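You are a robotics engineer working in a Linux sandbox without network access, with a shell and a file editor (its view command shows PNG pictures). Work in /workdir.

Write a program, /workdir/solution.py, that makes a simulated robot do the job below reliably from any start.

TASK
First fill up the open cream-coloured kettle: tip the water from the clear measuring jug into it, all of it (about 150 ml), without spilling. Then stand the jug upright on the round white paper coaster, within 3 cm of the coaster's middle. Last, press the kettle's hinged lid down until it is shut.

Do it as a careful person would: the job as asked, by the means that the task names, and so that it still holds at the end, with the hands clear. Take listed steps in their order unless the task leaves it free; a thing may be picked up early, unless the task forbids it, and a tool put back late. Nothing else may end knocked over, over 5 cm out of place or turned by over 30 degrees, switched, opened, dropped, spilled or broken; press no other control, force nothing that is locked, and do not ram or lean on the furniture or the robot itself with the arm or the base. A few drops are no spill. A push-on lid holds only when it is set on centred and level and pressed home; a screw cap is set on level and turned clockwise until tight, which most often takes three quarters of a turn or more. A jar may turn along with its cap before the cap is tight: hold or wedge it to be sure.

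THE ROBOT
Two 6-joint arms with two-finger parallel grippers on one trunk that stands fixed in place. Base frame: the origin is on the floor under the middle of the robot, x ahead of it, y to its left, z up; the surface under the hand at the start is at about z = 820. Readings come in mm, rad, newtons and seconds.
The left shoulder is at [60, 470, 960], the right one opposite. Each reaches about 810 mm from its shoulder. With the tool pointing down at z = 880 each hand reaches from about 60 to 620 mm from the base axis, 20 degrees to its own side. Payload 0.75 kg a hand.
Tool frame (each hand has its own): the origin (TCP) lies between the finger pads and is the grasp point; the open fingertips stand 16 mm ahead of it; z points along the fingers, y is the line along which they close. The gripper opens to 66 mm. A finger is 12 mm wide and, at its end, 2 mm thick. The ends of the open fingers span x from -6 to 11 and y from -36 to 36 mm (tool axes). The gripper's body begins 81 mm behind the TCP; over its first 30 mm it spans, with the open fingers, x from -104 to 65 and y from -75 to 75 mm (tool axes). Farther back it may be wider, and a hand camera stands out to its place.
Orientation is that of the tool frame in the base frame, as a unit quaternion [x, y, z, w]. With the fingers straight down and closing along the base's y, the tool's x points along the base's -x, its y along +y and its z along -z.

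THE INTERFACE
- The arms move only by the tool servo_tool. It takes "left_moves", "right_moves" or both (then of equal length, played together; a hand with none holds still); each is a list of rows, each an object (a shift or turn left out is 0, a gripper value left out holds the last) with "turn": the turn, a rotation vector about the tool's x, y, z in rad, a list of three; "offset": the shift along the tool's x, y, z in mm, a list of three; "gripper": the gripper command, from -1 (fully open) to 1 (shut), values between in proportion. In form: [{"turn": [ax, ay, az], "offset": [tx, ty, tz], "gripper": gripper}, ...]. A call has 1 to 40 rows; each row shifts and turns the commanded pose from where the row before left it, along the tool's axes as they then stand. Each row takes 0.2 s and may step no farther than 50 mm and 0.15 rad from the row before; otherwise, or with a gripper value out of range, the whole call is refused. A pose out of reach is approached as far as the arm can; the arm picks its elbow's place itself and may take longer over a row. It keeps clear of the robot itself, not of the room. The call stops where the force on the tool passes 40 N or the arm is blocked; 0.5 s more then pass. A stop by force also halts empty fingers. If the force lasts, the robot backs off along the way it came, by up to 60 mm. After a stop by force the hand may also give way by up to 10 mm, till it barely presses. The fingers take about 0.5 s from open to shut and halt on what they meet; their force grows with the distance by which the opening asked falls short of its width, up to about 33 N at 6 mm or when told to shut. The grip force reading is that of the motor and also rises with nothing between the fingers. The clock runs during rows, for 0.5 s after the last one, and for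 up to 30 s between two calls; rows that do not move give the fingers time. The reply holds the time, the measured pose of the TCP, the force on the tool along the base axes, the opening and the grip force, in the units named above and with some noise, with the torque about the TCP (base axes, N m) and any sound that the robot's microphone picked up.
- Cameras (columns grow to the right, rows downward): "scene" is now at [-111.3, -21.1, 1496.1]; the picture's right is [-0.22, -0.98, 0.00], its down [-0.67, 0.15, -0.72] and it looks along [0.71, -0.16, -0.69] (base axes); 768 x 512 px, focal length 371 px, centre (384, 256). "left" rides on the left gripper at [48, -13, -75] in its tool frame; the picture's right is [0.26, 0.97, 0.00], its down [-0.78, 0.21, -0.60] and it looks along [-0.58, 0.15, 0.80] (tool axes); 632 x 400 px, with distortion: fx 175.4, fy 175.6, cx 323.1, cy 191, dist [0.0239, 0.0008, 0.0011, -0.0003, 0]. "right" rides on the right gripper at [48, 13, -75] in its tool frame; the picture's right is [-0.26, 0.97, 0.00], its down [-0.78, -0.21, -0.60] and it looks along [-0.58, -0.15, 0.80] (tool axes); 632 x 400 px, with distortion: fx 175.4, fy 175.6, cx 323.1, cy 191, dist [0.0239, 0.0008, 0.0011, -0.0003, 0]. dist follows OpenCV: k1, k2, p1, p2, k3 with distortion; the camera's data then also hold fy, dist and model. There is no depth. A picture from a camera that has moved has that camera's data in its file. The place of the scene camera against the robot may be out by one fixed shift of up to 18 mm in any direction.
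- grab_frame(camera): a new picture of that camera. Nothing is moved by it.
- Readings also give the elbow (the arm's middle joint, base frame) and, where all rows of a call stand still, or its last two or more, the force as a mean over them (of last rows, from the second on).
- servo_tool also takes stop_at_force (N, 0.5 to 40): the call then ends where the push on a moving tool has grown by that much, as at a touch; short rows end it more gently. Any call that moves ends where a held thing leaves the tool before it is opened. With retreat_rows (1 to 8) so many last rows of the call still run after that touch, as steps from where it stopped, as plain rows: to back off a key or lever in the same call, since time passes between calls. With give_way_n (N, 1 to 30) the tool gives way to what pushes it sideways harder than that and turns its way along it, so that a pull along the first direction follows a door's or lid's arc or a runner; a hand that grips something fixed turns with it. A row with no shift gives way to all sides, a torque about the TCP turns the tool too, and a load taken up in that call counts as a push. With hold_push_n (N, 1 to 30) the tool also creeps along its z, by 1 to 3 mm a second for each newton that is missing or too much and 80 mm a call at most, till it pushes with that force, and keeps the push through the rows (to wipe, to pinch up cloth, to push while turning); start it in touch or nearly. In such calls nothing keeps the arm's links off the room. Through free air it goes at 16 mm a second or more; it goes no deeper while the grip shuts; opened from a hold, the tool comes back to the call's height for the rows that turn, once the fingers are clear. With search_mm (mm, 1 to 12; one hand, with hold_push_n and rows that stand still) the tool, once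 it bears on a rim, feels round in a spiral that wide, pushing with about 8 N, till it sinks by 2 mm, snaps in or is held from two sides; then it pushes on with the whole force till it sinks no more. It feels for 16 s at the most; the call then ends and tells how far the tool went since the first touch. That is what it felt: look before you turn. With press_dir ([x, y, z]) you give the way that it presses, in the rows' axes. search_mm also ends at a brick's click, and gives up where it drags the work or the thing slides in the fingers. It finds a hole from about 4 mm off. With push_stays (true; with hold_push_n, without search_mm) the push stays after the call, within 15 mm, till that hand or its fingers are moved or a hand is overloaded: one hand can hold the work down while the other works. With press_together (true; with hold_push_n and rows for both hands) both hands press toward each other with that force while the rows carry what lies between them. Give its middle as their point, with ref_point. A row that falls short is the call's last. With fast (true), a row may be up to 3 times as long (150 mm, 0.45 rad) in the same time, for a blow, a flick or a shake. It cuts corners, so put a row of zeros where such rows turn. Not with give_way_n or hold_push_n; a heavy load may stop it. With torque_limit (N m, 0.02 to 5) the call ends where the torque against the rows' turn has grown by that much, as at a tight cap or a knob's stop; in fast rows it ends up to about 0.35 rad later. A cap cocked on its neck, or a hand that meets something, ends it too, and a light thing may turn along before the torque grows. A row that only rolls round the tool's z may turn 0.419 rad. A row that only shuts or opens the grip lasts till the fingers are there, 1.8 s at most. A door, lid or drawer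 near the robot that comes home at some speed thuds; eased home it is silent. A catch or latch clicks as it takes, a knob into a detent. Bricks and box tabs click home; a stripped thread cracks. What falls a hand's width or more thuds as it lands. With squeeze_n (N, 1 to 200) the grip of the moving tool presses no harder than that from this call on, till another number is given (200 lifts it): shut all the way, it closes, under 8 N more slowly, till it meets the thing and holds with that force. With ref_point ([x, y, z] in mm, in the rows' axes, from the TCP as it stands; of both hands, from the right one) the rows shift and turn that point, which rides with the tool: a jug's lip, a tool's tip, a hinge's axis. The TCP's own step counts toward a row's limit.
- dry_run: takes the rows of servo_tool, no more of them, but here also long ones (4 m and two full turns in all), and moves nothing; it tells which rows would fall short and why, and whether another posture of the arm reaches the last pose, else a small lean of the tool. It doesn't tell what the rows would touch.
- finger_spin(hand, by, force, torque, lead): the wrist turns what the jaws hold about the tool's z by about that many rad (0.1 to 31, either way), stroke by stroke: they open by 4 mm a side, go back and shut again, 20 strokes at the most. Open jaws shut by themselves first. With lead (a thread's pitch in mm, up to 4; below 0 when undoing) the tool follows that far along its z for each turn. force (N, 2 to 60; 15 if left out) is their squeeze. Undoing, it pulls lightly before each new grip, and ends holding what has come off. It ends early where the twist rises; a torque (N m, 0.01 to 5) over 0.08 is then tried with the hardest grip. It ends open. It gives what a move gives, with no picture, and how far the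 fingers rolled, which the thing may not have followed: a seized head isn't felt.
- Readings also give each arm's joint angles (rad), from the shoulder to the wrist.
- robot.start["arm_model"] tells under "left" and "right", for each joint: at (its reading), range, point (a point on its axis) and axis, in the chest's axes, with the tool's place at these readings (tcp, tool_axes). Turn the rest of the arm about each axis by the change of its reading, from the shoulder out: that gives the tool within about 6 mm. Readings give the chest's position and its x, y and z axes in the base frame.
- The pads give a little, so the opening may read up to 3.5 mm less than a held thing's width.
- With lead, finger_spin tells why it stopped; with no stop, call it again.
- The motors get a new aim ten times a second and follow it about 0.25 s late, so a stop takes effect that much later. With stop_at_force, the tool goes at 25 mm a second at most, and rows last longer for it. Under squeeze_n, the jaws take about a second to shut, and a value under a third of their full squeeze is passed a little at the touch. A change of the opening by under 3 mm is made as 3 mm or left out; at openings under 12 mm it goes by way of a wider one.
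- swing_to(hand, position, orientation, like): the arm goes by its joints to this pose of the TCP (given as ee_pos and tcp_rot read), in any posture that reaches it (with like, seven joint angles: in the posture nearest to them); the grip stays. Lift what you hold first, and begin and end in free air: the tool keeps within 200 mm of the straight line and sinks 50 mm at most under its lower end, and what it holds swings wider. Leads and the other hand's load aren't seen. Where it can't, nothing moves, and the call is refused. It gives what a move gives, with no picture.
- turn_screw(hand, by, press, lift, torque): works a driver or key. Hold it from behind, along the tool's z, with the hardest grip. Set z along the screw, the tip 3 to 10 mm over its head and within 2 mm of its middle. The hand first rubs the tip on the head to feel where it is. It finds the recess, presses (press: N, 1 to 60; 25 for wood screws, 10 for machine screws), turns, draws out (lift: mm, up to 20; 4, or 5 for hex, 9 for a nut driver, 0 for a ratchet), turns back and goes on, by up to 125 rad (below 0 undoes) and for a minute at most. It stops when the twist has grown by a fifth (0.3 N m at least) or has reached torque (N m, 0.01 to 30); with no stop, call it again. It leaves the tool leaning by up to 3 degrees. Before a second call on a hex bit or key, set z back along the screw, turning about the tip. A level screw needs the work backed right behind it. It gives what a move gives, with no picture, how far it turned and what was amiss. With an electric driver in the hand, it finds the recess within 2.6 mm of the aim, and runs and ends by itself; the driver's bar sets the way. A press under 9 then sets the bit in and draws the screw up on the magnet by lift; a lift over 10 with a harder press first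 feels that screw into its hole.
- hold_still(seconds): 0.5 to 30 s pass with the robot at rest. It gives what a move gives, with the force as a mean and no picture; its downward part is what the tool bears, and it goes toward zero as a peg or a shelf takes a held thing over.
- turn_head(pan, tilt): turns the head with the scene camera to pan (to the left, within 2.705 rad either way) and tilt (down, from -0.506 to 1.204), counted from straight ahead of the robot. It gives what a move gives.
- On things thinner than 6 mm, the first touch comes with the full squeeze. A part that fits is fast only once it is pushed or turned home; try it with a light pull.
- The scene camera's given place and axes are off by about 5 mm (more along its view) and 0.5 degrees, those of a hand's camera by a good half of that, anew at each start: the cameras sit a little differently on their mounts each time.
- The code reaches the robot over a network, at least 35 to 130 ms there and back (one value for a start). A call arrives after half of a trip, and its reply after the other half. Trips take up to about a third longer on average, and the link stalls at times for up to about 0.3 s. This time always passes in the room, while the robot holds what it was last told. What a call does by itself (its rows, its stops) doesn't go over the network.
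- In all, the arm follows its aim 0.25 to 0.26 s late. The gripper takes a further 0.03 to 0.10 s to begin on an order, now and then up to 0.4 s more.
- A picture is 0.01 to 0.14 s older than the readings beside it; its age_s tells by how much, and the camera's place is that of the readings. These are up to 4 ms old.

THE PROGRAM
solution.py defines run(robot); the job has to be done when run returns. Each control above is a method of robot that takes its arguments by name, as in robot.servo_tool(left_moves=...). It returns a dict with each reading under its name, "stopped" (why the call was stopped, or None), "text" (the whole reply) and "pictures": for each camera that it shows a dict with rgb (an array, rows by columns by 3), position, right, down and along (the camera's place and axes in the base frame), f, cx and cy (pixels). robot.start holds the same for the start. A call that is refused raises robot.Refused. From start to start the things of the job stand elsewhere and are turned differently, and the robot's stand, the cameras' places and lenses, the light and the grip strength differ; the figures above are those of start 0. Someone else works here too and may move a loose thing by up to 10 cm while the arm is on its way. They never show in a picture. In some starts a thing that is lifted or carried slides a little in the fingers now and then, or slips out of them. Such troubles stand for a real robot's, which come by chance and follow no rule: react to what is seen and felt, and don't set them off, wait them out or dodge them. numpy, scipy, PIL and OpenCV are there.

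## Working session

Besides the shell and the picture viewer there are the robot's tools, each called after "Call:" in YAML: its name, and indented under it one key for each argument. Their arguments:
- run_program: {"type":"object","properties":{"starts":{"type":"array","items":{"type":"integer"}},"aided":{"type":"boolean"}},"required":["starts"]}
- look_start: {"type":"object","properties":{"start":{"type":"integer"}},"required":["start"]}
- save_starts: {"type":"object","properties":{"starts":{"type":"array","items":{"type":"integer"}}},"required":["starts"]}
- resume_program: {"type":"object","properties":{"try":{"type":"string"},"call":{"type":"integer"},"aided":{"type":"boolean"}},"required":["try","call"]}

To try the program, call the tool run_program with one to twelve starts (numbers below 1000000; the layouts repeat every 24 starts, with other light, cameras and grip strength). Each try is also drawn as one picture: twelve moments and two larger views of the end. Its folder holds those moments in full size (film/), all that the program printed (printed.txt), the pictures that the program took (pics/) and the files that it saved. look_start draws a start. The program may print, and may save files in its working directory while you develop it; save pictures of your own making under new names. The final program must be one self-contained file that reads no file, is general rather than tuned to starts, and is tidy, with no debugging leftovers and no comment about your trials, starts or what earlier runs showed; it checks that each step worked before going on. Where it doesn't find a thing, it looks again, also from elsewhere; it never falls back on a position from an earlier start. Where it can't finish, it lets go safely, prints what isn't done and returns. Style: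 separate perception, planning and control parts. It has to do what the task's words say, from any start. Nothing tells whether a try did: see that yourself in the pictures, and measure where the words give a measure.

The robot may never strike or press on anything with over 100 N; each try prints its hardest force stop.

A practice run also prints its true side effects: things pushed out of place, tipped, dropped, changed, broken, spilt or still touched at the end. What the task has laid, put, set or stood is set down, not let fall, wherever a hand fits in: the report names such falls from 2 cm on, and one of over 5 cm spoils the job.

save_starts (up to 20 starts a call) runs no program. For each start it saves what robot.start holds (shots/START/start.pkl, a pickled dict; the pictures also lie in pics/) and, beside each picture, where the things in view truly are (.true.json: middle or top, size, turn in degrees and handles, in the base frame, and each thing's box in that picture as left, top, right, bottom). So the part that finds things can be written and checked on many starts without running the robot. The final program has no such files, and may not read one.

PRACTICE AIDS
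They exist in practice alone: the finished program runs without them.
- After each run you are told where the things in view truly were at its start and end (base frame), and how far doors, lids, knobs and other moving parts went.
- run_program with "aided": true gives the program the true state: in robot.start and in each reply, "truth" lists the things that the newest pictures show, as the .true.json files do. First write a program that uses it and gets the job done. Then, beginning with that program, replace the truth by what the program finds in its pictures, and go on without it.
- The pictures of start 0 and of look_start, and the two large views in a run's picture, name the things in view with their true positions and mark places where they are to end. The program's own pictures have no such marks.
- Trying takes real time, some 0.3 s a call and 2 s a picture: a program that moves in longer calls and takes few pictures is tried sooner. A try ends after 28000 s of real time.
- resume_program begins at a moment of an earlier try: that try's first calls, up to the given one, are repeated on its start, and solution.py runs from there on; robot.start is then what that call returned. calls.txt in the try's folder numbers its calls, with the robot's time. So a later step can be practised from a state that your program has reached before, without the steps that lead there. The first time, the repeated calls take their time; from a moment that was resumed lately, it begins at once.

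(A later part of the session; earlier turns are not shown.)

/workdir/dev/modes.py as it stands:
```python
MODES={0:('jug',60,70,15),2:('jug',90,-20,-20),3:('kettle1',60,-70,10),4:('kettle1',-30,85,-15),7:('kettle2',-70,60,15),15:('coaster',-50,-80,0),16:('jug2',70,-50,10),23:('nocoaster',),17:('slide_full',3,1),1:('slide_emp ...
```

```bash
cd /workdir && ls && wc -l src/*.py && cat build.sh && cat runs/018_start2400/trace.txt | head -200
```

```text
build.sh
dev
m1.png
m2.png
pics
runs
shots
solution.py
src
src_v011
src_v015
start0
  124 src/a_geom.py
  100 src/b_shapes.py
  516 src/c_see.py
  494 src/d_plan.py
  156 src/e_ctrl.py
  420 src/f_job.py
 1810 total
#!/bin/sh
cd /workdir
case "$1" in
dev) cat src/[a-z]_*.py dev/aid.py dev/trace.py > solution.py;;
inject) cat src/[a-z]_*.py dev/aid.py dev/trace.py dev/modes.py dev/inject.py > solution.py;;
*) cat src/[a-z]_*.py > solution.py;;
esac
python3 -m py_compile solution.py && rm -rf __pycache__
[0 t0.0] fill_kettle 
INJECT ('jug', 60, 70, 15)
    1 world K [436.0, -143.0, -169.0] J [361.0, 169.0, 92.0] C [648.0, 223.0, 0.0] CHANGED TRUE [444.0, -153.0, -169.0] [370.0, 156.0, 90.0] [661.0, 212.0]
      lid_raised 0.72
[1 t0.0] fetch_jug 
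  injected now
[1 t0.0] reach_for_jug 
[1 t0.0] travel ('left', [338.0, 118.0, 943.0], [0.94, 0.28, -0.21])
      2 follow left err [3.7, -3.6, 29.7, -0.6, -2.6, -0.8] lag [-4.0, 4.0, -28.0] F [-1.0, -3.0, 27.0] w 30.3
    3 world K [437.0, -143.0, -169.0] J None C [648.0, 223.0, 0.0] CHANGED TRUE [444.0, -153.0, -169.0] [368.0, 154.0, 90.0] [661.0, 212.0]
Trouble: the jug or the kettle is out of sight
[3 t8.1] withdraw 
[3 t8.1] travel ('left', [300.0, 470.0, 1158.0], [-0.01, 0.0, -1.0])
      4 follow left err [-0.0, -1.1, -2.4, 0.3, 0.1, 0.2] lag [-4.0, 1.0, 7.0] F [2.0, -2.0, -8.0] w 66.0
[4 t14.1] fill_kettle 
    5 world K [436.0, -143.0, -169.0] J [359.0, 185.0, 82.0] C [648.0, 223.0, 0.0] CHANGED TRUE [444.0, -153.0, -169.0] [368.0, 171.0, 80.0] [661.0, 212.0]
      lid_raised 0.72
[5 t14.1] fetch_jug 
[5 t14.1] reach_for_jug 
[5 t14.1] travel ('left', [230.0, 110.0, 925.0], [0.99, -0.14, -0.03])
      6 follow left err [3.7, 0.5, 4.2, -0.1, -0.6, 0.4] lag [-4.0, -1.0, -3.0] F [-0.0, -4.0, 6.0] w 29.9
    7 world K [436.0, -143.0, -169.0] J [359.0, 185.0, 82.0] C [648.0, 223.0, 0.0]  TRUE [444.0, -153.0, -169.0] [368.0, 171.0, 80.0] [661.0, 212.0]
      8 locate jug x1 q0.60 [12.6, -0.0, 3.5, -1.6, 1.7, 2.5]
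[8 t21.8] take left g[0]
[8 t21.8] steer_in 
      9 follow left err [-2.9, 3.0, -2.4, 0.7, -0.1, -0.2] lag [-1.0, -4.0, -0.0] F [-3.0, 12.0, 6.0] w 29.9
      10 locate jug x1 q0.61 [-0.5, 0.3, 1.2, 0.6, -0.7, -0.4]
      11 follow left err [-0.6, 0.1, 0.3, 0.1, 0.2, -0.2] lag [-0.0, -4.0, -1.0] F [-3.0, 12.0, 5.0] w 29.9
      12 locate jug x1 q0.67 [0.1, -0.0, -0.9, 0.7, -0.4, -0.4]
      13 follow left err [-0.2, -0.5, -1.2, -0.2, 0.3, 0.2] lag [-0.0, -3.0, 0.0] F [-5.0, 13.0, 6.0] w 29.9
      14 locate jug x1 q0.60 [-1.3, -1.0, 0.8, 0.0, -0.0, -1.5]
      15 play left z 918.1 lag [-1.0, -2.0, 1.0] F [-4.0, 12.0, 6.0] w 5.3
      16 locate jug x1 q0.58 [-3.5, 0.0, -0.4, 0.2, -1.0, -2.1]
        grip [-92.5, -13.1, 98.4] w 5.3
        TRUE jug-belief [6.9, -12.9, 0.5, 0.0, 1.0, 0.5] z 0.5 tilt 0.0
      17 follow left err [0.5, -1.1, -2.4, -1.4, 0.5, -0.1] lag [-1.0, -1.0, 19.0] F [3.0, -9.0, -13.0] w 5.1
      18 locate jug x1 q0.58 [0.3, 0.2, 0.1, -0.1, -0.9, 0.7]
        grip [-92.7, -12.8, 98.3] w 5.1
        TRUE jug-belief [6.1, -13.8, -0.1, -0.5, 0.6, 0.8] z 35.2 tilt 2.0
    19 world K [436.0, -143.0, -169.0] J None C [649.0, 223.0, 0.0]  TRUE [444.0, -153.0, -169.0] [367.0, 170.0, 81.0] [661.0, 212.0]
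[19 t34.5] put_aside 
[19 t34.5] put [359.0, 185.0, 75.0]
    20 world K [436.0, -143.0, -169.0] J None C [649.0, 223.0, 0.0]  TRUE [444.0, -153.0, -169.0] [367.0, 170.0, 81.0] [661.0, 212.0]
      20 locate jug x1 q0.52 [1.9, -0.1, -2.3, -1.2, 0.4, 1.1]
        TRUE jug-belief [4.7, -12.2, 2.2, 0.7, 0.2, -0.3] z 35.2 tilt 2.0
      21 follow left err [0.6, 0.0, 1.4, 0.3, 0.1, 0.5] lag [-2.0, -1.0, 17.0] F [4.0, -15.0, -13.0] w 5.1
      22 locate jug x1 q0.51 [-0.0, 0.0, -0.7, 0.1, 0.1, -0.1]
        TRUE jug-belief [3.5, -12.1, 2.6, 1.1, 1.1, -0.5] z 35.8 tilt 2.0
[22 t38.2] touch_down 
      23 follow left err [-0.2, 0.1, -0.2, -0.1, 0.0, -0.2] lag [-1.0, -1.0, 2.0] F [1.0, 1.0, 3.0] w 5.1
      24 play left z 917.7 lag [-1.0, -1.0, 2.0] F [-1.0, 2.0, 4.0] w 5.1
      25 play left z 916.2 lag [-1.0, -0.0, -3.0] F [-4.0, 8.0, 9.0] w 5.1
      26 play left z 915.2 lag [0.0, 1.0, -8.0] F [-7.0, 11.0, 15.0] w 5.3
[26 t43.4] withdraw 
      27 play left z 908.4 lag [-1.0, -1.0, -1.0] F [-2.0, 5.0, 5.0] w 30.3
      28 follow left err [1.5, -2.5, -0.2, -0.5, 0.1, 0.2] lag [-3.0, 0.0, 12.0] F [3.0, -10.0, -10.0] w 30.3
[28 t47.3] travel ('left', [300.0, 470.0, 1158.0], [-0.01, 0.0, -1.0])
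      29 follow left err [-1.4, -0.5, 6.2, 0.0, -1.2, 0.1] lag [-0.0, 0.0, -4.0] F [1.0, -1.0, 5.0] w 66.0
[29 t54.0] withdraw 
[29 t54.0] fill_kettle 
    30 world K [436.0, -143.0, -169.0] J [355.0, 188.0, 76.0] C [648.0, 223.0, 0.0]  TRUE [444.0, -153.0, -169.0] [363.0, 174.0, 75.0] [661.0, 212.0]
      lid_raised 0.72
[30 t54.0] fetch_jug 
[30 t54.0] reach_for_jug 
[30 t54.0] travel ('left', [219.0, 127.0, 925.0], [0.97, -0.25, -0.03])
      31 follow left err [2.8, -1.1, 2.9, -0.3, -0.4, 0.3] lag [-3.0, 1.0, -2.0] F [-2.0, -5.0, 3.0] w 29.9
    32 world K [436.0, -143.0, -169.0] J [355.0, 188.0, 76.0] C [648.0, 223.0, 0.0]  TRUE [444.0, -153.0, -169.0] [363.0, 174.0, 75.0] [661.0, 212.0]
      33 locate jug x1 q0.59 [6.3, 1.1, -0.6, -1.6, 0.8, 3.4]
[33 t61.4] take left g[0]
[33 t61.4] steer_in 
      34 follow left err [-1.4, 4.3, -1.6, 0.5, -0.0, -0.1] lag [-1.0, -3.0, 0.0] F [-3.0, 11.0, 6.0] w 29.9
      35 locate jug x1 q0.60 [-0.1, 0.5, 0.1, 0.4, -0.5, -0.3]
      36 follow left err [-0.6, -0.3, 0.4, 0.2, 0.1, 0.2] lag [-1.0, -3.0, -0.0] F [-3.0, 12.0, 6.0] w 29.9
      37 locate jug x1 q0.69 [0.3, 0.1, 0.4, 0.4, -0.0, -0.1]
      38 follow left err [-0.4, -0.2, -0.5, -0.4, -0.0, 0.1] lag [-0.0, -3.0, 0.0] F [-5.0, 12.0, 6.0] w 29.9
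      39 locate jug x1 q0.55 [-0.1, -0.6, 0.6, 0.0, 0.0, -0.9]
      40 play left z 918.7 lag [-1.0, -2.0, 1.0] F [-4.0, 6.0, 3.0] w 5.4
      41 locate jug x1 q0.52 [-1.2, -0.2, 1.8, 0.2, -0.9, -0.8]
        grip [-93.5, -9.3, 96.9] w 5.4
        TRUE jug-belief [6.7, -13.9, -1.9, -0.1, 0.8, -0.4] z 0.5 tilt 0.0
      42 follow left err [0.9, 0.7, -3.4, -0.6, 0.7, 0.4] lag [-2.0, -2.0, 19.0] F [2.0, -7.0, -15.0] w 5.3
      43 locate jug x1 q0.57 [-1.9, -0.3, 2.5, -0.7, 1.3, -1.7]
        grip [-92.6, -11.1, 94.4] w 5.3
        TRUE jug-belief [7.9, -13.3, -3.6, 0.1, -1.2, 1.8] z 35.3 tilt 1.0
    44 world K [436.0, -143.0, -169.0] J None C [648.0, 223.0, 0.0]  TRUE [444.0, -153.0, -169.0] [362.0, 174.0, 76.0] [661.0, 212.0]
[44 t74.0] put_aside 
[44 t74.0] put [355.0, 188.0, 75.0]
    45 world K [436.0, -143.0, -169.0] J None C [648.0, 223.0, 0.0]  TRUE [444.0, -153.0, -169.0] [362.0, 174.0, 76.0] [661.0, 212.0]
      45 locate jug x1 q0.49 [-0.4, -1.1, -4.0, -1.7, -0.2, 1.3]
        TRUE jug-belief [8.9, -9.3, 1.4, 2.3, -1.7, 0.5] z 36.4 tilt 1.0
      46 follow left err [0.7, -1.5, 1.1, -0.8, 0.1, 0.2] lag [-2.0, -1.0, 2.0] F [2.0, -2.0, 3.0] w 5.3
      47 locate jug x1 q0.48 [-0.2, 0.1, -0.4, -0.1, -0.3, 0.2]
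        TRUE jug-belief [8.3, -8.4, 1.3, 2.2, -0.2, -0.4] z 32.8 tilt 1.0
[47 t77.5] touch_down 
      48 follow left err [-0.8, -0.1, -1.1, 0.7, 0.2, -0.4] lag [-2.0, -1.0, 2.0] F [-0.0, 0.0, 4.0] w 5.3
      49 play left z 915.7 lag [-2.0, -2.0, 1.0] F [0.0, 2.0, 5.0] w 5.3
      50 play left z 914.9 lag [-1.0, -1.0, -4.0] F [-3.0, 8.0, 11.0] w 5.4
[50 t81.7] withdraw 
      51 play left z 912.6 lag [-1.0, -1.0, -2.0] F [-2.0, 4.0, 5.0] w 30.3
      52 follow left err [1.5, -2.3, 0.4, -0.3, -0.3, -0.1] lag [-2.0, 1.0, 12.0] F [3.0, -12.0, -11.0] w 30.3
[52 t85.6] travel ('left', [300.0, 470.0, 1158.0], [-0.01, 0.0, -1.0])
      53 follow left err [-3.3, -1.5, 1.8, 0.1, -0.7, -0.0] lag [2.0, 1.0, 0.0] F [-10.0, -2.0, -13.0] w 66.0
[53 t92.5] withdraw 
[53 t92.5] fill_kettle 
    54 world K [436.0, -143.0, -169.0] J [354.0, 193.0, 76.0] C [648.0, 223.0, 0.0]  TRUE [444.0, -153.0, -169.0] [362.0, 179.0, 75.0] [661.0, 212.0]
      lid_raised 0.72
[54 t92.5] fetch_jug 
[54 t92.5] reach_for_jug 
[54 t92.5] travel ('left', [218.0, 130.0, 925.0], [0.97, -0.24, -0.03])
      55 follow left err [3.1, -0.4, 4.4, -0.3, -0.6, 0.3] lag [-3.0, 0.0, -3.0] F [-1.0, -4.0, 6.0] w 29.9
    56 world K [436.0, -143.0, -169.0] J [354.0, 193.0, 76.0] C [648.0, 223.0, 0.0]  TRUE [444.0, -153.0, -169.0] [362.0, 179.0, 75.0] [661.0, 212.0]
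      57 locate jug x1 q0.54 [2.4, 0.8, -1.3, -2.6, 0.8, 2.5]
[57 t99.8] take left g[0]
[57 t99.8] steer_in 
      58 follow left err [-1.6, 3.8, -3.3, 1.1, 0.2, -0.3] lag [-1.0, -4.0, 0.0] F [-2.0, 10.0, 6.0] w 29.9
      59 locate jug x1 q0.59 [-0.2, 0.5, -0.6, 0.6, -0.6, -0.3]
      60 follow left err [-0.7, -0.5, 0.3, -0.2, -0.0, 0.4] lag [-1.0, -3.0, -0.0] F [-3.0, 12.0, 7.0] w 29.9
      61 locate jug x1 q0.67 [-0.5, 0.0, -0.4, 0.3, -0.2, -0.6]
      62 follow left err [-0.5, 0.2, 0.5, -0.1, 0.1, -0.3] lag [-0.0, -3.0, -1.0] F [-5.0, 10.0, 7.0] w 29.9
      63 locate jug x1 q0.63 [-1.2, -1.2, 0.1, 0.4, 0.0, -1.4]
      64 play left z 920.6 lag [-0.0, -2.0, -1.0] F [-3.0, 11.0, 6.0] w 5.6
      65 locate jug x1 q0.52 [0.8, 1.6, -0.2, -1.8, 1.4, 0.1]
        grip [-94.3, -8.4, 100.8] w 5.6
        TRUE jug-belief [9.6, -10.9, 3.9, 1.9, -1.4, -1.2] z 0.5 tilt 0.0
      66 follow left err [1.2, 0.1, -4.5, -1.2, 0.8, 0.3] lag [-2.0, -2.0, 20.0] F [-0.0, -4.0, -13.0] w 5.6
      67 locate jug x1 q0.51 [-0.9, 0.1, 2.0, -0.4, -0.9, -0.6]
        grip [-94.1, -9.3, 98.8] w 5.6
        TRUE jug-belief [8.7, -10.6, 2.7, 2.4, -1.4, -0.4] z 34.3 tilt 1.0
    68 world K [436.0, -143.0, -169.0] J None C [648.0, 223.0, 0.0]  TRUE [444.0, -153.0, -169.0] [362.0, 179.0, 76.0] [661.0, 212.0]
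[68 t112.4] put_aside 
[68 t112.4] put [354.0, 193.0, 75.0]
    69 world K [436.0, -143.0, -169.0] J None C [647.0, 223.0, 0.0]  TRUE [444.0, -153.0, -169.0] [362.0, 179.0, 76.0] [661.0, 212.0]
      69 locate jug x1 q0.51 [1.9, -1.4, -0.0, -0.2, -1.4, -0.1]
        TRUE jug-belief [5.7, -9.9, 2.6, 1.7, -0.5, -0.1] z 34.2 tilt 2.0
      70 follow left err [0.7, -1.6, 4.6, -1.0, -0.3, 0.2] lag [-2.0, -0.0, 15.0] F [3.0, -13.0, -13.0] w 5.6
      71 locate jug x1 q0.50 [-0.0, 0.3, -0.6, -0.0, -0.2, -0.0]
        TRUE jug-belief [5.3, -9.1, 2.3, 2.1, 0.2, -0.2] z 36.7 tilt 1.0
      72 follow left err [-0.6, -0.4, -0.2, 0.7, 0.2, -0.0] lag [-2.0, -0.0, -0.0] F [0.0, -2.0, 3.0] w 5.6
[72 t117.9] touch_down 
      73 follow left err [0.1, -0.5, -1.1, 0.3, 0.2, -0.6] lag [-2.0, 0.0, 1.0] F [1.0, -2.0, 3.0] w 5.6
      74 play left z 917.4 lag [-2.0, -0.0, -0.0] F [-1.0, 2.0, 6.0] w 5.6
      75 play left z 916.6 lag [-1.0, 1.0, -5.0] F [-3.0, 5.0, 10.0] w 5.6
[75 t121.6] withdraw 
      76 play left z 911.8 lag [-1.0, -0.0, -1.0] F [-1.0, 1.0, 1.0] w 29.6
      77 follow left err [1.7, -2.4, 1.4, -0.5, -0.2, -0.0] lag [-3.0, 1.0, 10.0] F [2.0, -12.0, -12.0] w 29.6
[77 t125.5] travel ('left', [300.0, 470.0, 1158.0], [-0.01, 0.0, -1.0])
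      78 follow left err [2.1, -0.9, 3.3, 0.2, -0.7, 0.2] lag [-6.0, 1.0, 1.0] F [13.0, -1.0, 9.0] w 65.6
[78 t132.0] withdraw 
[78 t132.0] fill_kettle 
    79 world K [436.0, -143.0, -169.0] J [351.0, 199.0, 74.0] C [648.0, 223.0, 0.0]  TRUE [444.0, -153.0, -169.0] [359.0, 186.0, 73.0] [661.0, 212.0]
      lid_raised 0.73
[79 t132.0] fetch_jug 
[79 t132.0] reach_for_jug 
[79 t132.0] travel ('left', [213.0, 142.0, 955.0], [0.96, -0.28, -0.03])
      80 follow left err [3.1, -0.7, 6.2, -0.7, -0.5, 0.7] lag [-3.0, 1.0, -3.0] F [-0.0, -4.0, 5.0] w 29.6
    81 world K [436.0, -143.0, -169.0] J [351.0, 200.0, 74.0] C [648.0, 223.0, 0.0]  TRUE [444.0, -153.0, -169.0] [359.0, 186.0, 73.0] [661.0, 212.0]
      82 locate jug x1 q0.59 [4.7, -0.4, -2.6, -1.7, 0.2, 2.1]
[82 t139.2] take left g[0]
[82 t139.2] steer_in 
      83 follow left err [-0.5, 3.7, -1.1, 0.8, -0.0, -0.9] lag [-3.0, -3.0, -1.0] F [-3.0, 11.0, 7.0] w 29.6
      84 locate jug x1 q0.59 [-0.8, 0.2, 2.2, 0.8, -1.1, -0.1]
      85 follow left err [-0.3, 0.2, 0.0, -0.3, 0.3, 0.2] lag [-2.0, -3.0, -1.0] F [-4.0, 11.0, 6.0] w 29.6
      86 locate jug x1 q0.68 [0.1, 0.1, 0.4, 0.6, -0.2, -0.3]
      87 follow left err [-0.7, -0.3, 0.1, -0.1, -0.0, 0.2] lag [-2.0, -3.0, -1.0] F [-5.0, 11.0, 6.0] w 29.6
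      88 locate jug x1 q0.55 [0.6, -1.2, -0.6, -0.0, -0.8, -0.5]
      89 play left z 921.2 lag [-2.0, -2.0, -1.0] F [-3.0, 10.0, 4.0] w 5.4
      90 locate jug x1 q0.54 [-1.1, 0.9, -0.1, -1.4, 1.4, -1.2]
        grip [-94.4, -8.3, 101.3] w 5.4
        TRUE jug-belief [10.2, -11.2, 3.3, 1.6, -1.5, -0.0] z 0.5 tilt 0.0
      91 follow left err [0.6, 0.3, -1.4, -1.4, 0.6, 0.5] lag [-2.0, -2.0, 17.0] F [2.0, -6.0, -16.0] w 5.4
      92 locate jug x1 q0.58 [-1.0, 0.1, -1.0, -0.0, -0.1, -0.6]
        grip [-94.3, -9.3, 102.3] w 5.4
        TRUE jug-belief [9.6, -11.4, 4.8, 2.0, -1.3, 0.3] z 37.3 tilt 1.0
    93 world K [436.0, -143.0, -169.0] J None C [648.0, 223.0, 0.0]  TRUE [444.0, -153.0, -169.0] [358.0, 185.0, 73.0] [661.0, 212.0]
[93 t151.9] put_aside 
[93 t151.9] put [351.0, 199.0, 75.0]
    94 world K [436.0, -143.0, -169.0] J None C [648.0, 223.0, 0.0]  TRUE [444.0, -153.0, -169.0] [358.0, 185.0, 73.0] [661.0, 212.0]
      94 locate jug x1 q0.49 [2.6, -0.9, 1.4, -0.5, -0.9, 0.6]
        TRUE jug-belief [5.8, -9.8, 3.4, 2.5, -0.4, -0.3] z 37.3 tilt 1.0
      95 follow left err [-0.2, 1.7, -1.3, 0.3, 0.4, -0.2] lag [-2.0, -4.0, 4.0] F [-2.0, 13.0, 3.0] w 5.4
      96 locate jug x1 q0.52 [-0.4, 0.2, -0.4, -0.1, -0.1, 0.2]
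        TRUE jug-belief [6.4, -11.0, 3.3, 1.9, -1.0, -0.1] z 34.0 tilt 2.0
[96 t155.4] touch_down 
      97 follow left err [-0.4, -0.5, -0.4, 0.6, -0.1, 0.2] lag [-2.0, -3.0, 4.0] F [-2.0, 11.0, 4.0] w 5.4
      98 play left z 922.1 lag [-2.0, -4.0, 4.0] F [-2.0, 9.0, 4.0] w 5.4
      99 play left z 920.3 lag [-2.0, -3.0, -0.0] F [-3.0, 11.0, 9.0] w 5.4
      100 play left z 919.2 lag [-1.0, -1.0, -5.0] F [-4.0, 11.0, 12.0] w 5.4
[100 t160.6] withdraw 
      101 play left z 915.7 lag [-2.0, -1.0, -2.0] F [-2.0, 7.0, 6.0] w 30.4
      102 follow left err [2.1, -2.6, 1.3, -0.7, -0.0, 0.2] lag [-4.0, 1.0, 10.0] F [2.0, -12.0, -11.0] w 30.4
[102 t164.5] travel ('left', [300.0, 470.0, 1158.0], [-0.01, 0.0, -1.0])
      103 follow left err [-0.4, -0.6, 5.4, -0.1, -1.2, 0.1] lag [-3.0, 1.0, -1.0] F [7.0, -0.0, 6.0] w 66.0
[103 t171.2] withdraw 
[103 t171.2] fill_kettle 
    104 world K [436.0, -143.0, -169.0] J [347.0, 205.0, 77.0] C [648.0, 223.0, 0.0]  TRUE [444.0, -153.0, -169.0] [356.0, 192.0, 76.0] [661.0, 212.0]
      lid_raised 0.73
[104 t171.2] fetch_jug 
[104 t171.2] reach_for_jug 
[104 t171.2] travel ('left', [212.0, 141.0, 925.0], [0.97, -0.22, -0.03])
      105 follow left err [3.0, -0.3, 4.3, -0.2, -0.5, 0.8] lag [-3.0, 0.0, -3.0] F [-1.0, -5.0, 5.0] w 29.9
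```

```bash
cd /workdir && cat src/f_job.py
```

```text
# ======================================================================================
# The job
# ======================================================================================

WIDE_OPEN = 66.0
POUR_STAGES = np.array([45, 57, 68, 78, 90, 103]) * DEG
EMPTY_TIP = 97 * DEG
ON_COASTER = (17.0, 20.0, 23.0, 26.0)       # how near the middle is near enough, the more often it has been corrected
# The fingers' gap widens toward the palm, so their opening tells how deep the handle lies in them.
SNUG_OPENING = (5.0, 8.7)
ATTEMPTS = 12


def grip_opening(grip):
    return 30.0 if grip.on_handle else 46.0


class Job:
    def __init__(self, robot):
        self.rig, self.world = Rig(robot), World()
        self.holder = self.grip = None          # the hand that holds the jug, and how
        self.at_jug = None                      # the hand whose fingers are round the jug's handle or rim
        self.corrections, self.lid_when_open = 0, None
        self.fields = {hand: field_of(hand_view(robot.start["pictures"][hand], self.rig.tool(hand), WIDE_OPEN),
                                      self.rig.tool(hand)) for hand in HANDS}

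    # ---- looking

    def held_jug(self):
        return None if self.holder is None else self.rig.tool(self.holder) @ inverse(self.grip.pose)

    def scene_view(self):
        view = View(self.rig.picture("scene"))
        for hand in HANDS:
            middles, radii = arm_balls(hand, self.rig.tool(hand))
            view.hide_balls(middles, radii + 10)
        return view

    def hand_view(self, hand):
        view = hand_view(self.rig.picture(hand), self.rig.reading(hand), self.rig.width(hand))
        view.pose = self.rig.tool(hand) @ inverse(self.rig.reading(hand)) @ view.pose
        return view

    def glance(self):
        """Look with the scene camera. Returns the view, and whether something has been moved."""
        view = self.scene_view()
        changed = self.world.update(view, self.held_jug())
        if not self.world.all_in_view:
            raise Trouble("the jug or the kettle is out of sight")
        return view, changed

    def glance_at_kettle(self, planned_for):
        view, _ = self.glance()
        if moved(planned_for, self.world.kettle):
            raise Trouble("the kettle has been moved")
        return view

    def survey(self):
        """Find jug and kettle, turning the head where they do not show. Returns the view."""
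        pan, tilt = self.rig.robot.start["head pan, tilt"]
        for aside in (None, 0.35, -0.35, 0.0):
            if aside is not None:
                self.rig.turn_head(pan + aside, tilt)
            view = self.scene_view()
            self.world.update(view, self.held_jug())
            if self.world.all_in_view:
                if self.holder is None:
                    self.world.chart_counter(view)
                return view
        raise Trouble("the upright jug or the kettle was not found")

    def look_for_coaster(self, scene_eye):
        """Where the scene camera does not show the coaster, look behind the jug and the kettle with the hands' cameras."""
        world = self.world
        for hand, looks, thing in (("left", JUG_LOOKS, world.jug), ("right", kettle_looks(world.opening), world.kettle)):
            if world.coaster is None:
                vantage = plan_vantage_behind(self.space(hand), self.rig.tool(hand), self.fields[hand], thing, scene_eye)
                if vantage is not None:
                    self.travel(hand, vantage, WIDE_OPEN)
                    world.update_coaster(self.take_bearings(hand, looks, thing, FAR_DOUBT), world.jug)
                    self.go_home(hand)
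        if world.coaster is None:
            raise Trouble("the coaster was not found")

    def correct_hand(self, hand, view, pose, seen):
        """Correct a hand and its view, in which a thing that stands at this pose was seen."""
        if seen.quality < LIKELY:
            raise Trouble(f"the {hand} hand's camera does not show what it should")
        correction = pose @ inverse(seen.pose)
        self.rig.believe(hand, correction @ self.rig.tool(hand))
        view.pose = correction @ view.pose

    def take_bearings(self, hand, looks, pose, doubt, solids=(), view=None):
        """Correct the hand's pose by how its camera shows a thing whose pose is known. Returns the corrected view."""
        view = view or self.hand_view(hand)
        self.correct_hand(hand, view, pose, locate([view], looks, pose, place(self.rig.tool(hand)), doubt, solids))
        return view

    def check_lid_open(self, view):
        raised = lid_raised(view, self.world.kettle)
        self.lid_when_open = self.lid_when_open or raised
        if raised < min(SURE, 0.6 * self.lid_when_open):
            raise Trouble("the kettle's lid has fallen shut")

    def check_grip(self):
        """Make sure that the jug is still in the hand, and see how it lies there."""
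        hand = self.holder
        tool = self.rig.tool(hand)
        seen = locate([self.hand_view(hand)], JUG_LOOKS, self.held_jug(), place(tool), (5.0, 0.05), self.world.kettle_solid())
        if self.rig.width(hand) < 0.5 and seen.quality < SURE:
            raise Slipped("the jug is not in the hand")
        if seen.quality > LIKELY:
            self.grip = self.grip._replace(pose=inverse(seen.pose) @ tool)

    def watch_held_jug(self, views, doubt):
        """Correct the holding hand's pose by how other cameras show the jug. Returns whether they do."""
        jug = self.held_jug()
        seen = locate(views, JUG_LOOKS, jug, place(jug @ shift(JUG.height / 2 * UP)), doubt, self.world.kettle_solid())
        if seen.quality > LIKELY:
            self.rig.believe(self.holder, seen.pose @ self.grip.pose)
        return seen.quality > LIKELY

    def watch_pour(self, observer, kettle, observer_doubt=NUDGED_DOUBT, jug_doubt=NUDGED_DOUBT):
        """See where the jug is against the kettle: with the scene camera, and with the observing hand's if there is one."""
        rig, world = self.rig, self.world
        views = [self.glance_at_kettle(kettle)]
        if observer is not None:
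            view = self.hand_view(observer)
            middles, radii = arm_balls(self.holder, rig.tool(self.holder))
            nearer = norm(middles - place(view.pose)) < norm(place(self.held_jug()) - place(view.pose)) + 30
            view.hide_balls(middles[nearer], radii[nearer] + 5)
            views.append(self.take_bearings(observer, kettle_looks(world.opening), world.kettle, observer_doubt, view=view))
        if not self.watch_held_jug(views, jug_doubt):
            raise Trouble("the jug does not show over the kettle")

    # ---- moving the empty hand

    def space(self, hand):
        jug = self.world.jug if self.holder is None else self.held_jug()
        jugs = [] if jug is None or hand == self.holder else [jug]
        return Space(hand, self.world, jugs, [self.rig.tool(other(hand))])

    def travel(self, hand, goal, opening, least_room=0.0):
        if self.rig.miss(hand, goal) < 25:
            return
        path, room = self.space(hand).free_path(self.rig.tool(hand), goal)
        if room < least_room:
            raise Trouble(f"there is no free way for the {hand} hand")
        self.rig.follow(hand, path, 180, 0.6, False, opening)

    def go_home(self, hand):
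        if norm(place(self.rig.tool(hand)) - place(self.rig.home[hand])) > 40:
            self.travel(hand, self.rig.home[hand], WIDE_OPEN, -np.inf)

    def withdraw(self):
        """Open the fingers that are at the jug, draw them back, and clear the view."""
        hand, rig = self.at_jug, self.rig
        if hand is not None:
            rig.set_fingers(hand, grip_opening(self.grip))
            rig.follow(hand, shift(8 * UP) @ rig.tool(hand) @ shift([0, 0, -APPROACH]), 60, 0.3)
            self.at_jug = None
        for hand in HANDS:
            self.go_home(hand)

    def post_observer(self, hand, jugs, scene_eye):
        """Bring the free hand to where it sees the jug in these poses. Returns the hand, or None if there is no such place."""
        space = Space(hand, self.world, [self.held_jug(), *jugs[[0, -1]]],
                      [jug @ self.grip.pose for jug in (self.held_jug(), *jugs[[0, -1]])])
        vantage = plan_pour_vantage(space, self.rig.tool(hand), self.fields[hand], jugs[1], scene_eye)
        if vantage is None:
            return None
        self.travel(hand, vantage, WIDE_OPEN)
        return hand

    # ---- handling the jug

    def fetch_jug(self, plan):
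        """Take the jug up as plan(world) has it, planning anew whenever a look changes what is known. Returns the Move."""
        for _ in range(5):
            move = plan(self.world)
            if move is None:
                raise Trouble("no way to handle the jug was found")
            try:
                if self.reach_for_jug(move.hand, move.grip):
                    self.take(move.hand, move.grip)
                    return move
            except Trouble:
                self.world.failed_moves.append(move)
                raise
        raise Trouble("the things do not stay where they are")

    def reach_for_jug(self, hand, grip):
        """Bring a hand before the jug and see where it has got to. Returns whether all is as planned."""
        world = self.world
        self.go_home(other(hand))
        self.travel(hand, plan_stand_off(self.space(hand), world.jug, grip), grip_opening(grip))
        if self.glance()[1]:
            return False
        view = self.hand_view(hand)
        seen, yaw = sight_jug(view, world, place(self.rig.tool(hand)))
        world.jug = world.jug @ turn(2, yaw)
        self.correct_hand(hand, view, world.jug, seen)
        return yaw == 0

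    def steer_in(self, hand, goal):
        """Lead the open fingers round the handle or rim, by the hand's camera."""
        rig, world = self.rig, self.world

        def off_after_move_to(pose, speed):
            rig.follow(hand, pose, speed, 0.3, opening=grip_opening(self.grip))
            self.take_bearings(hand, JUG_LOOKS, world.jug, NEAR_DOUBT, world.kettle_solid())
            return np.abs(place(inverse(goal) @ rig.tool(hand)))

        for back in (75, 52, 48, 45, 42):
            aside = off_after_move_to(goal @ shift([0, 0, -back]), 60)[:2]
            if back < 60 and np.all(aside < [4.5, 3]):
                break
        if aside.max() > 8:
            raise Trouble("the fingers do not line up with the jug")
        for _ in range(3):
            if np.all(off_after_move_to(goal, 45) < [7, 5, 4]):
                break

    def take(self, hand, grip):
        """From before the jug: go in, grip, and lift."""
        rig, world = self.rig, self.world
        self.at_jug, self.grip = hand, grip
        self.steer_in(hand, world.jug @ grip.pose)
        rig.set_fingers(hand, 0)
        for _ in range(2):
            if grip.on_handle and not SNUG_OPENING[0] < rig.width(hand) < SNUG_OPENING[1]:
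                better = rig.tool(hand) @ shift([0, 0, 5 if rig.width(hand) > SNUG_OPENING[0] else -5])
                rig.set_fingers(hand, grip_opening(grip))
                rig.follow(hand, better, 45, 0.3)
                rig.set_fingers(hand, 0)
        if not 1 < rig.width(hand) < 13:
            raise Trouble("the fingers have missed their hold on the jug")
        self.holder, self.grip = hand, grip._replace(pose=inverse(world.jug) @ rig.tool(hand))
        world.jug = None
        self.check_grip()
        rig.reach(hand, shift(LIFT * UP) @ rig.tool(hand), 10)
        self.check_grip()

    def carry(self, path):
        self.rig.follow(self.holder, path, 130, 0.45, False)
        self.check_grip()

    def touch_down(self):
        """Lower the jug until the counter bears it."""
        hand, rig = self.holder, self.rig
        rig.follow(hand, shift(-(place(self.held_jug())[2] - COUNTER - 6) * UP) @ rig.tool(hand), 35, 0.3)
        for _ in range(9):
            if rig.step_down(hand, 6) < 3 and rig.lag(hand)[2] < -3:
                return
        raise Trouble("the jug does not come to rest")

    def put(self, target):
        """Stand the held jug at the target, unless the kettle, or a coaster near the target, is moved meanwhile."""
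        hand, rig, world = self.holder, self.rig, self.world
        above = shift((LIFT + 15) * UP) @ target
        if rig.miss(hand, above @ self.grip.pose) > 25:
            path, room = self.space(hand).carry_path(self.grip.pose, self.held_jug(), above)
            if room < -0.1:
                raise Trouble("there is no free way for the jug")
            self.carry(path)
        view, kettle, coaster = self.scene_view(), world.kettle, world.coaster
        world.update(view, self.held_jug())
        coaster_matters = any(norm(place(pose) - place(target)) < 110 for pose in (coaster, world.coaster) if pose is not None)
        if moved(kettle, world.kettle) or (coaster_matters and moved(coaster, world.coaster)):
            return
        self.watch_held_jug([view], CARRIED_DOUBT)
        rig.reach(hand, shift(32 * UP) @ target @ self.grip.pose, 6, 2)
        self.watch_held_jug([self.scene_view()], NUDGED_DOUBT)
        rig.reach(hand, shift(24 * UP) @ target @ self.grip.pose, 10, 1)
        self.touch_down()
        jug = self.held_jug()
        self.holder, world.jug = None, standing(*place(jug)[:2], heading(jug), COUNTER)
        self.withdraw()

    def put_aside(self):
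        target = plan_hand_over(self.space(self.holder), self.grip, self.held_jug())
        if target is None:
            raise Trouble("there is no place to stand the jug")
        self.put(target)

    def pour(self, pour):
        """Tip the jug in stages, keeping its lip over the kettle's mouth. Returns whether it was tipped far enough."""
        hand, rig, kettle = self.holder, self.rig, self.world.kettle

        def jug_at(tips):
            return pour_poses(self.world.kettle, pour.azimuth, pour.lip, np.asarray(tips))

        path, _ = way_to_pour(self.space(hand), self.grip, self.held_jug(), pour)
        last_stretch = norm(place(path) - place(path[-1])) < 60
        self.carry(path[:max(last_stretch.argmax(), 1)])
        scene_eye = place(self.glance_at_kettle(kettle).pose)
        observer = self.post_observer(other(hand), jug_at(POUR_STAGES), scene_eye)
        self.watch_pour(observer, kettle, FAR_DOUBT, CARRIED_DOUBT)
        rig.follow(hand, np.concatenate([path[last_stretch][:-1], jug_at([POUR_START]) @ self.grip.pose]), 70, 0.3)
        try:
            for tip, next_tip in zip(POUR_STAGES, POUR_STAGES[1:]):
                self.check_grip()
                self.watch_pour(observer, kettle)
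                rig.follow(hand, jug_at(np.linspace(tip, next_tip, 4)[1:]) @ self.grip.pose, 40, 0.1)
            rig.wait(2)
            self.watch_pour(observer, kettle)
            return jug_angles(self.held_jug())[1] > EMPTY_TIP
        finally:
            tips = np.linspace(jug_angles(self.held_jug())[1], POUR_START, 10)[1:]
            rig.follow(hand, jug_at(tips) @ self.grip.pose, 80, 0.4)
            self.go_home(other(hand))

    def press_lid(self, hand, poses):
        """Swing the lid down and press on it. Returns whether its catch clicked or it was pressed hard."""
        rig, clicks = self.rig, self.rig.clicks
        rig.follow(hand, poses[1:-1], 45, 0.3)
        self.world.opening = 0.0
        rig.follow(hand, shift(5 * UP) @ poses[-1], 35, 0.3)
        try:
            for _ in range(12):
                if rig.clicks == clicks:
                    rig.step_down(hand, 5)
        except Trouble:
            return True
        return rig.clicks > clicks or rig.lag(hand)[2] < -30

    # ---- the steps; each returns whether it is done, and is repeated until it is

    def fill_kettle(self):
        view = self.survey()
        if self.holder is None:
            self.check_lid_open(view)
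            move = self.fetch_jug(plan_pour)
            if move.target is not None:
                self.put(move.target)
                return False
            self.glance()
        pour = choose_pour(self.space(self.holder), self.grip, self.held_jug())
        if pour is None:
            self.put_aside()
            return False
        return self.pour(pour)

    def stand_jug_on_coaster(self):
        world, view = self.world, self.survey()
        if self.holder is not None:
            target = None if world.coaster is None else plan_onto_coaster(self.space(self.holder), self.grip, self.held_jug())
            if target is None:
                self.put_aside()
            else:
                self.put(target)
            return False
        self.look_for_coaster(place(view.pose))
        off = norm(place(world.jug @ JUG_MIDDLE) - place(world.coaster))
        if off < ON_COASTER[min(self.corrections, len(ON_COASTER) - 1)]:
            return True
        self.corrections += off < COASTER_RADIUS
        self.put(self.fetch_jug(plan_to_coaster).target)
        return False

    def shut_lid(self):
        rig, world = self.rig, self.world
        world.opening = LID_OPEN
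        raised_before = lid_raised(self.survey(), world.kettle)
        kettle, choice = world.kettle, plan_lid(world, {hand: rig.tool(hand) for hand in HANDS})
        if choice is None:
            raise Trouble("no hand reaches the lid")
        hand, poses = choice
        vantage = plan_lid_vantage(self.space(hand), rig.tool(hand), self.fields[hand], poses[0])
        if vantage is not None:
            self.travel(hand, vantage, WIDE_OPEN)
            self.glance_at_kettle(kettle)
            self.take_bearings(hand, kettle_looks(world.opening), kettle, FAR_DOUBT)
        self.travel(hand, shift(LID_HOVER * UP) @ poses[0], 0)
        self.glance_at_kettle(kettle)
        rig.reach(hand, poses[0], 8)
        pressed_home = self.press_lid(hand, poses)
        rig.follow(hand, shift(80 * UP) @ poses[-1], 60, 0.3, False)
        self.go_home(hand)
        return pressed_home and lid_raised(self.survey(), world.kettle) < max(0.75 * raised_before, SURE)

    # ---- coping with trouble

    def attempt(self, step):
        """Get the hands clear, but for one that holds the jug, and try a step once."""
        try:
            if self.holder is not None:
                self.check_grip()
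                self.go_home(other(self.holder))
            elif self.world.kettle is not None:
                self.withdraw()
            return step()
        except Trouble as why:
            print("Trouble:", why)
            if isinstance(why, Slipped):
                self.holder = None
            return False

    def accomplish(self, step):
        return any(self.attempt(step) for _ in range(ATTEMPTS))

    def let_go(self):
        """Stand the jug down if it is still held."""
        if self.holder is not None:
            self.put_aside()
        return self.holder is None


def run(robot):
    job = Job(robot)
    steps = [("fill the kettle", job.fill_kettle), ("stand the jug on the coaster", job.stand_jug_on_coaster),
             ("shut the lid", job.shut_lid), ("see that the jug is still on the coaster", job.stand_jug_on_coaster)]
    for index, (name, step) in enumerate(steps):
        if not job.accomplish(step):
            job.accomplish(job.let_go)
            print("Not done:", "; ".join(name for name, _ in steps[index:]))
            return
        print("Done:", name)
```

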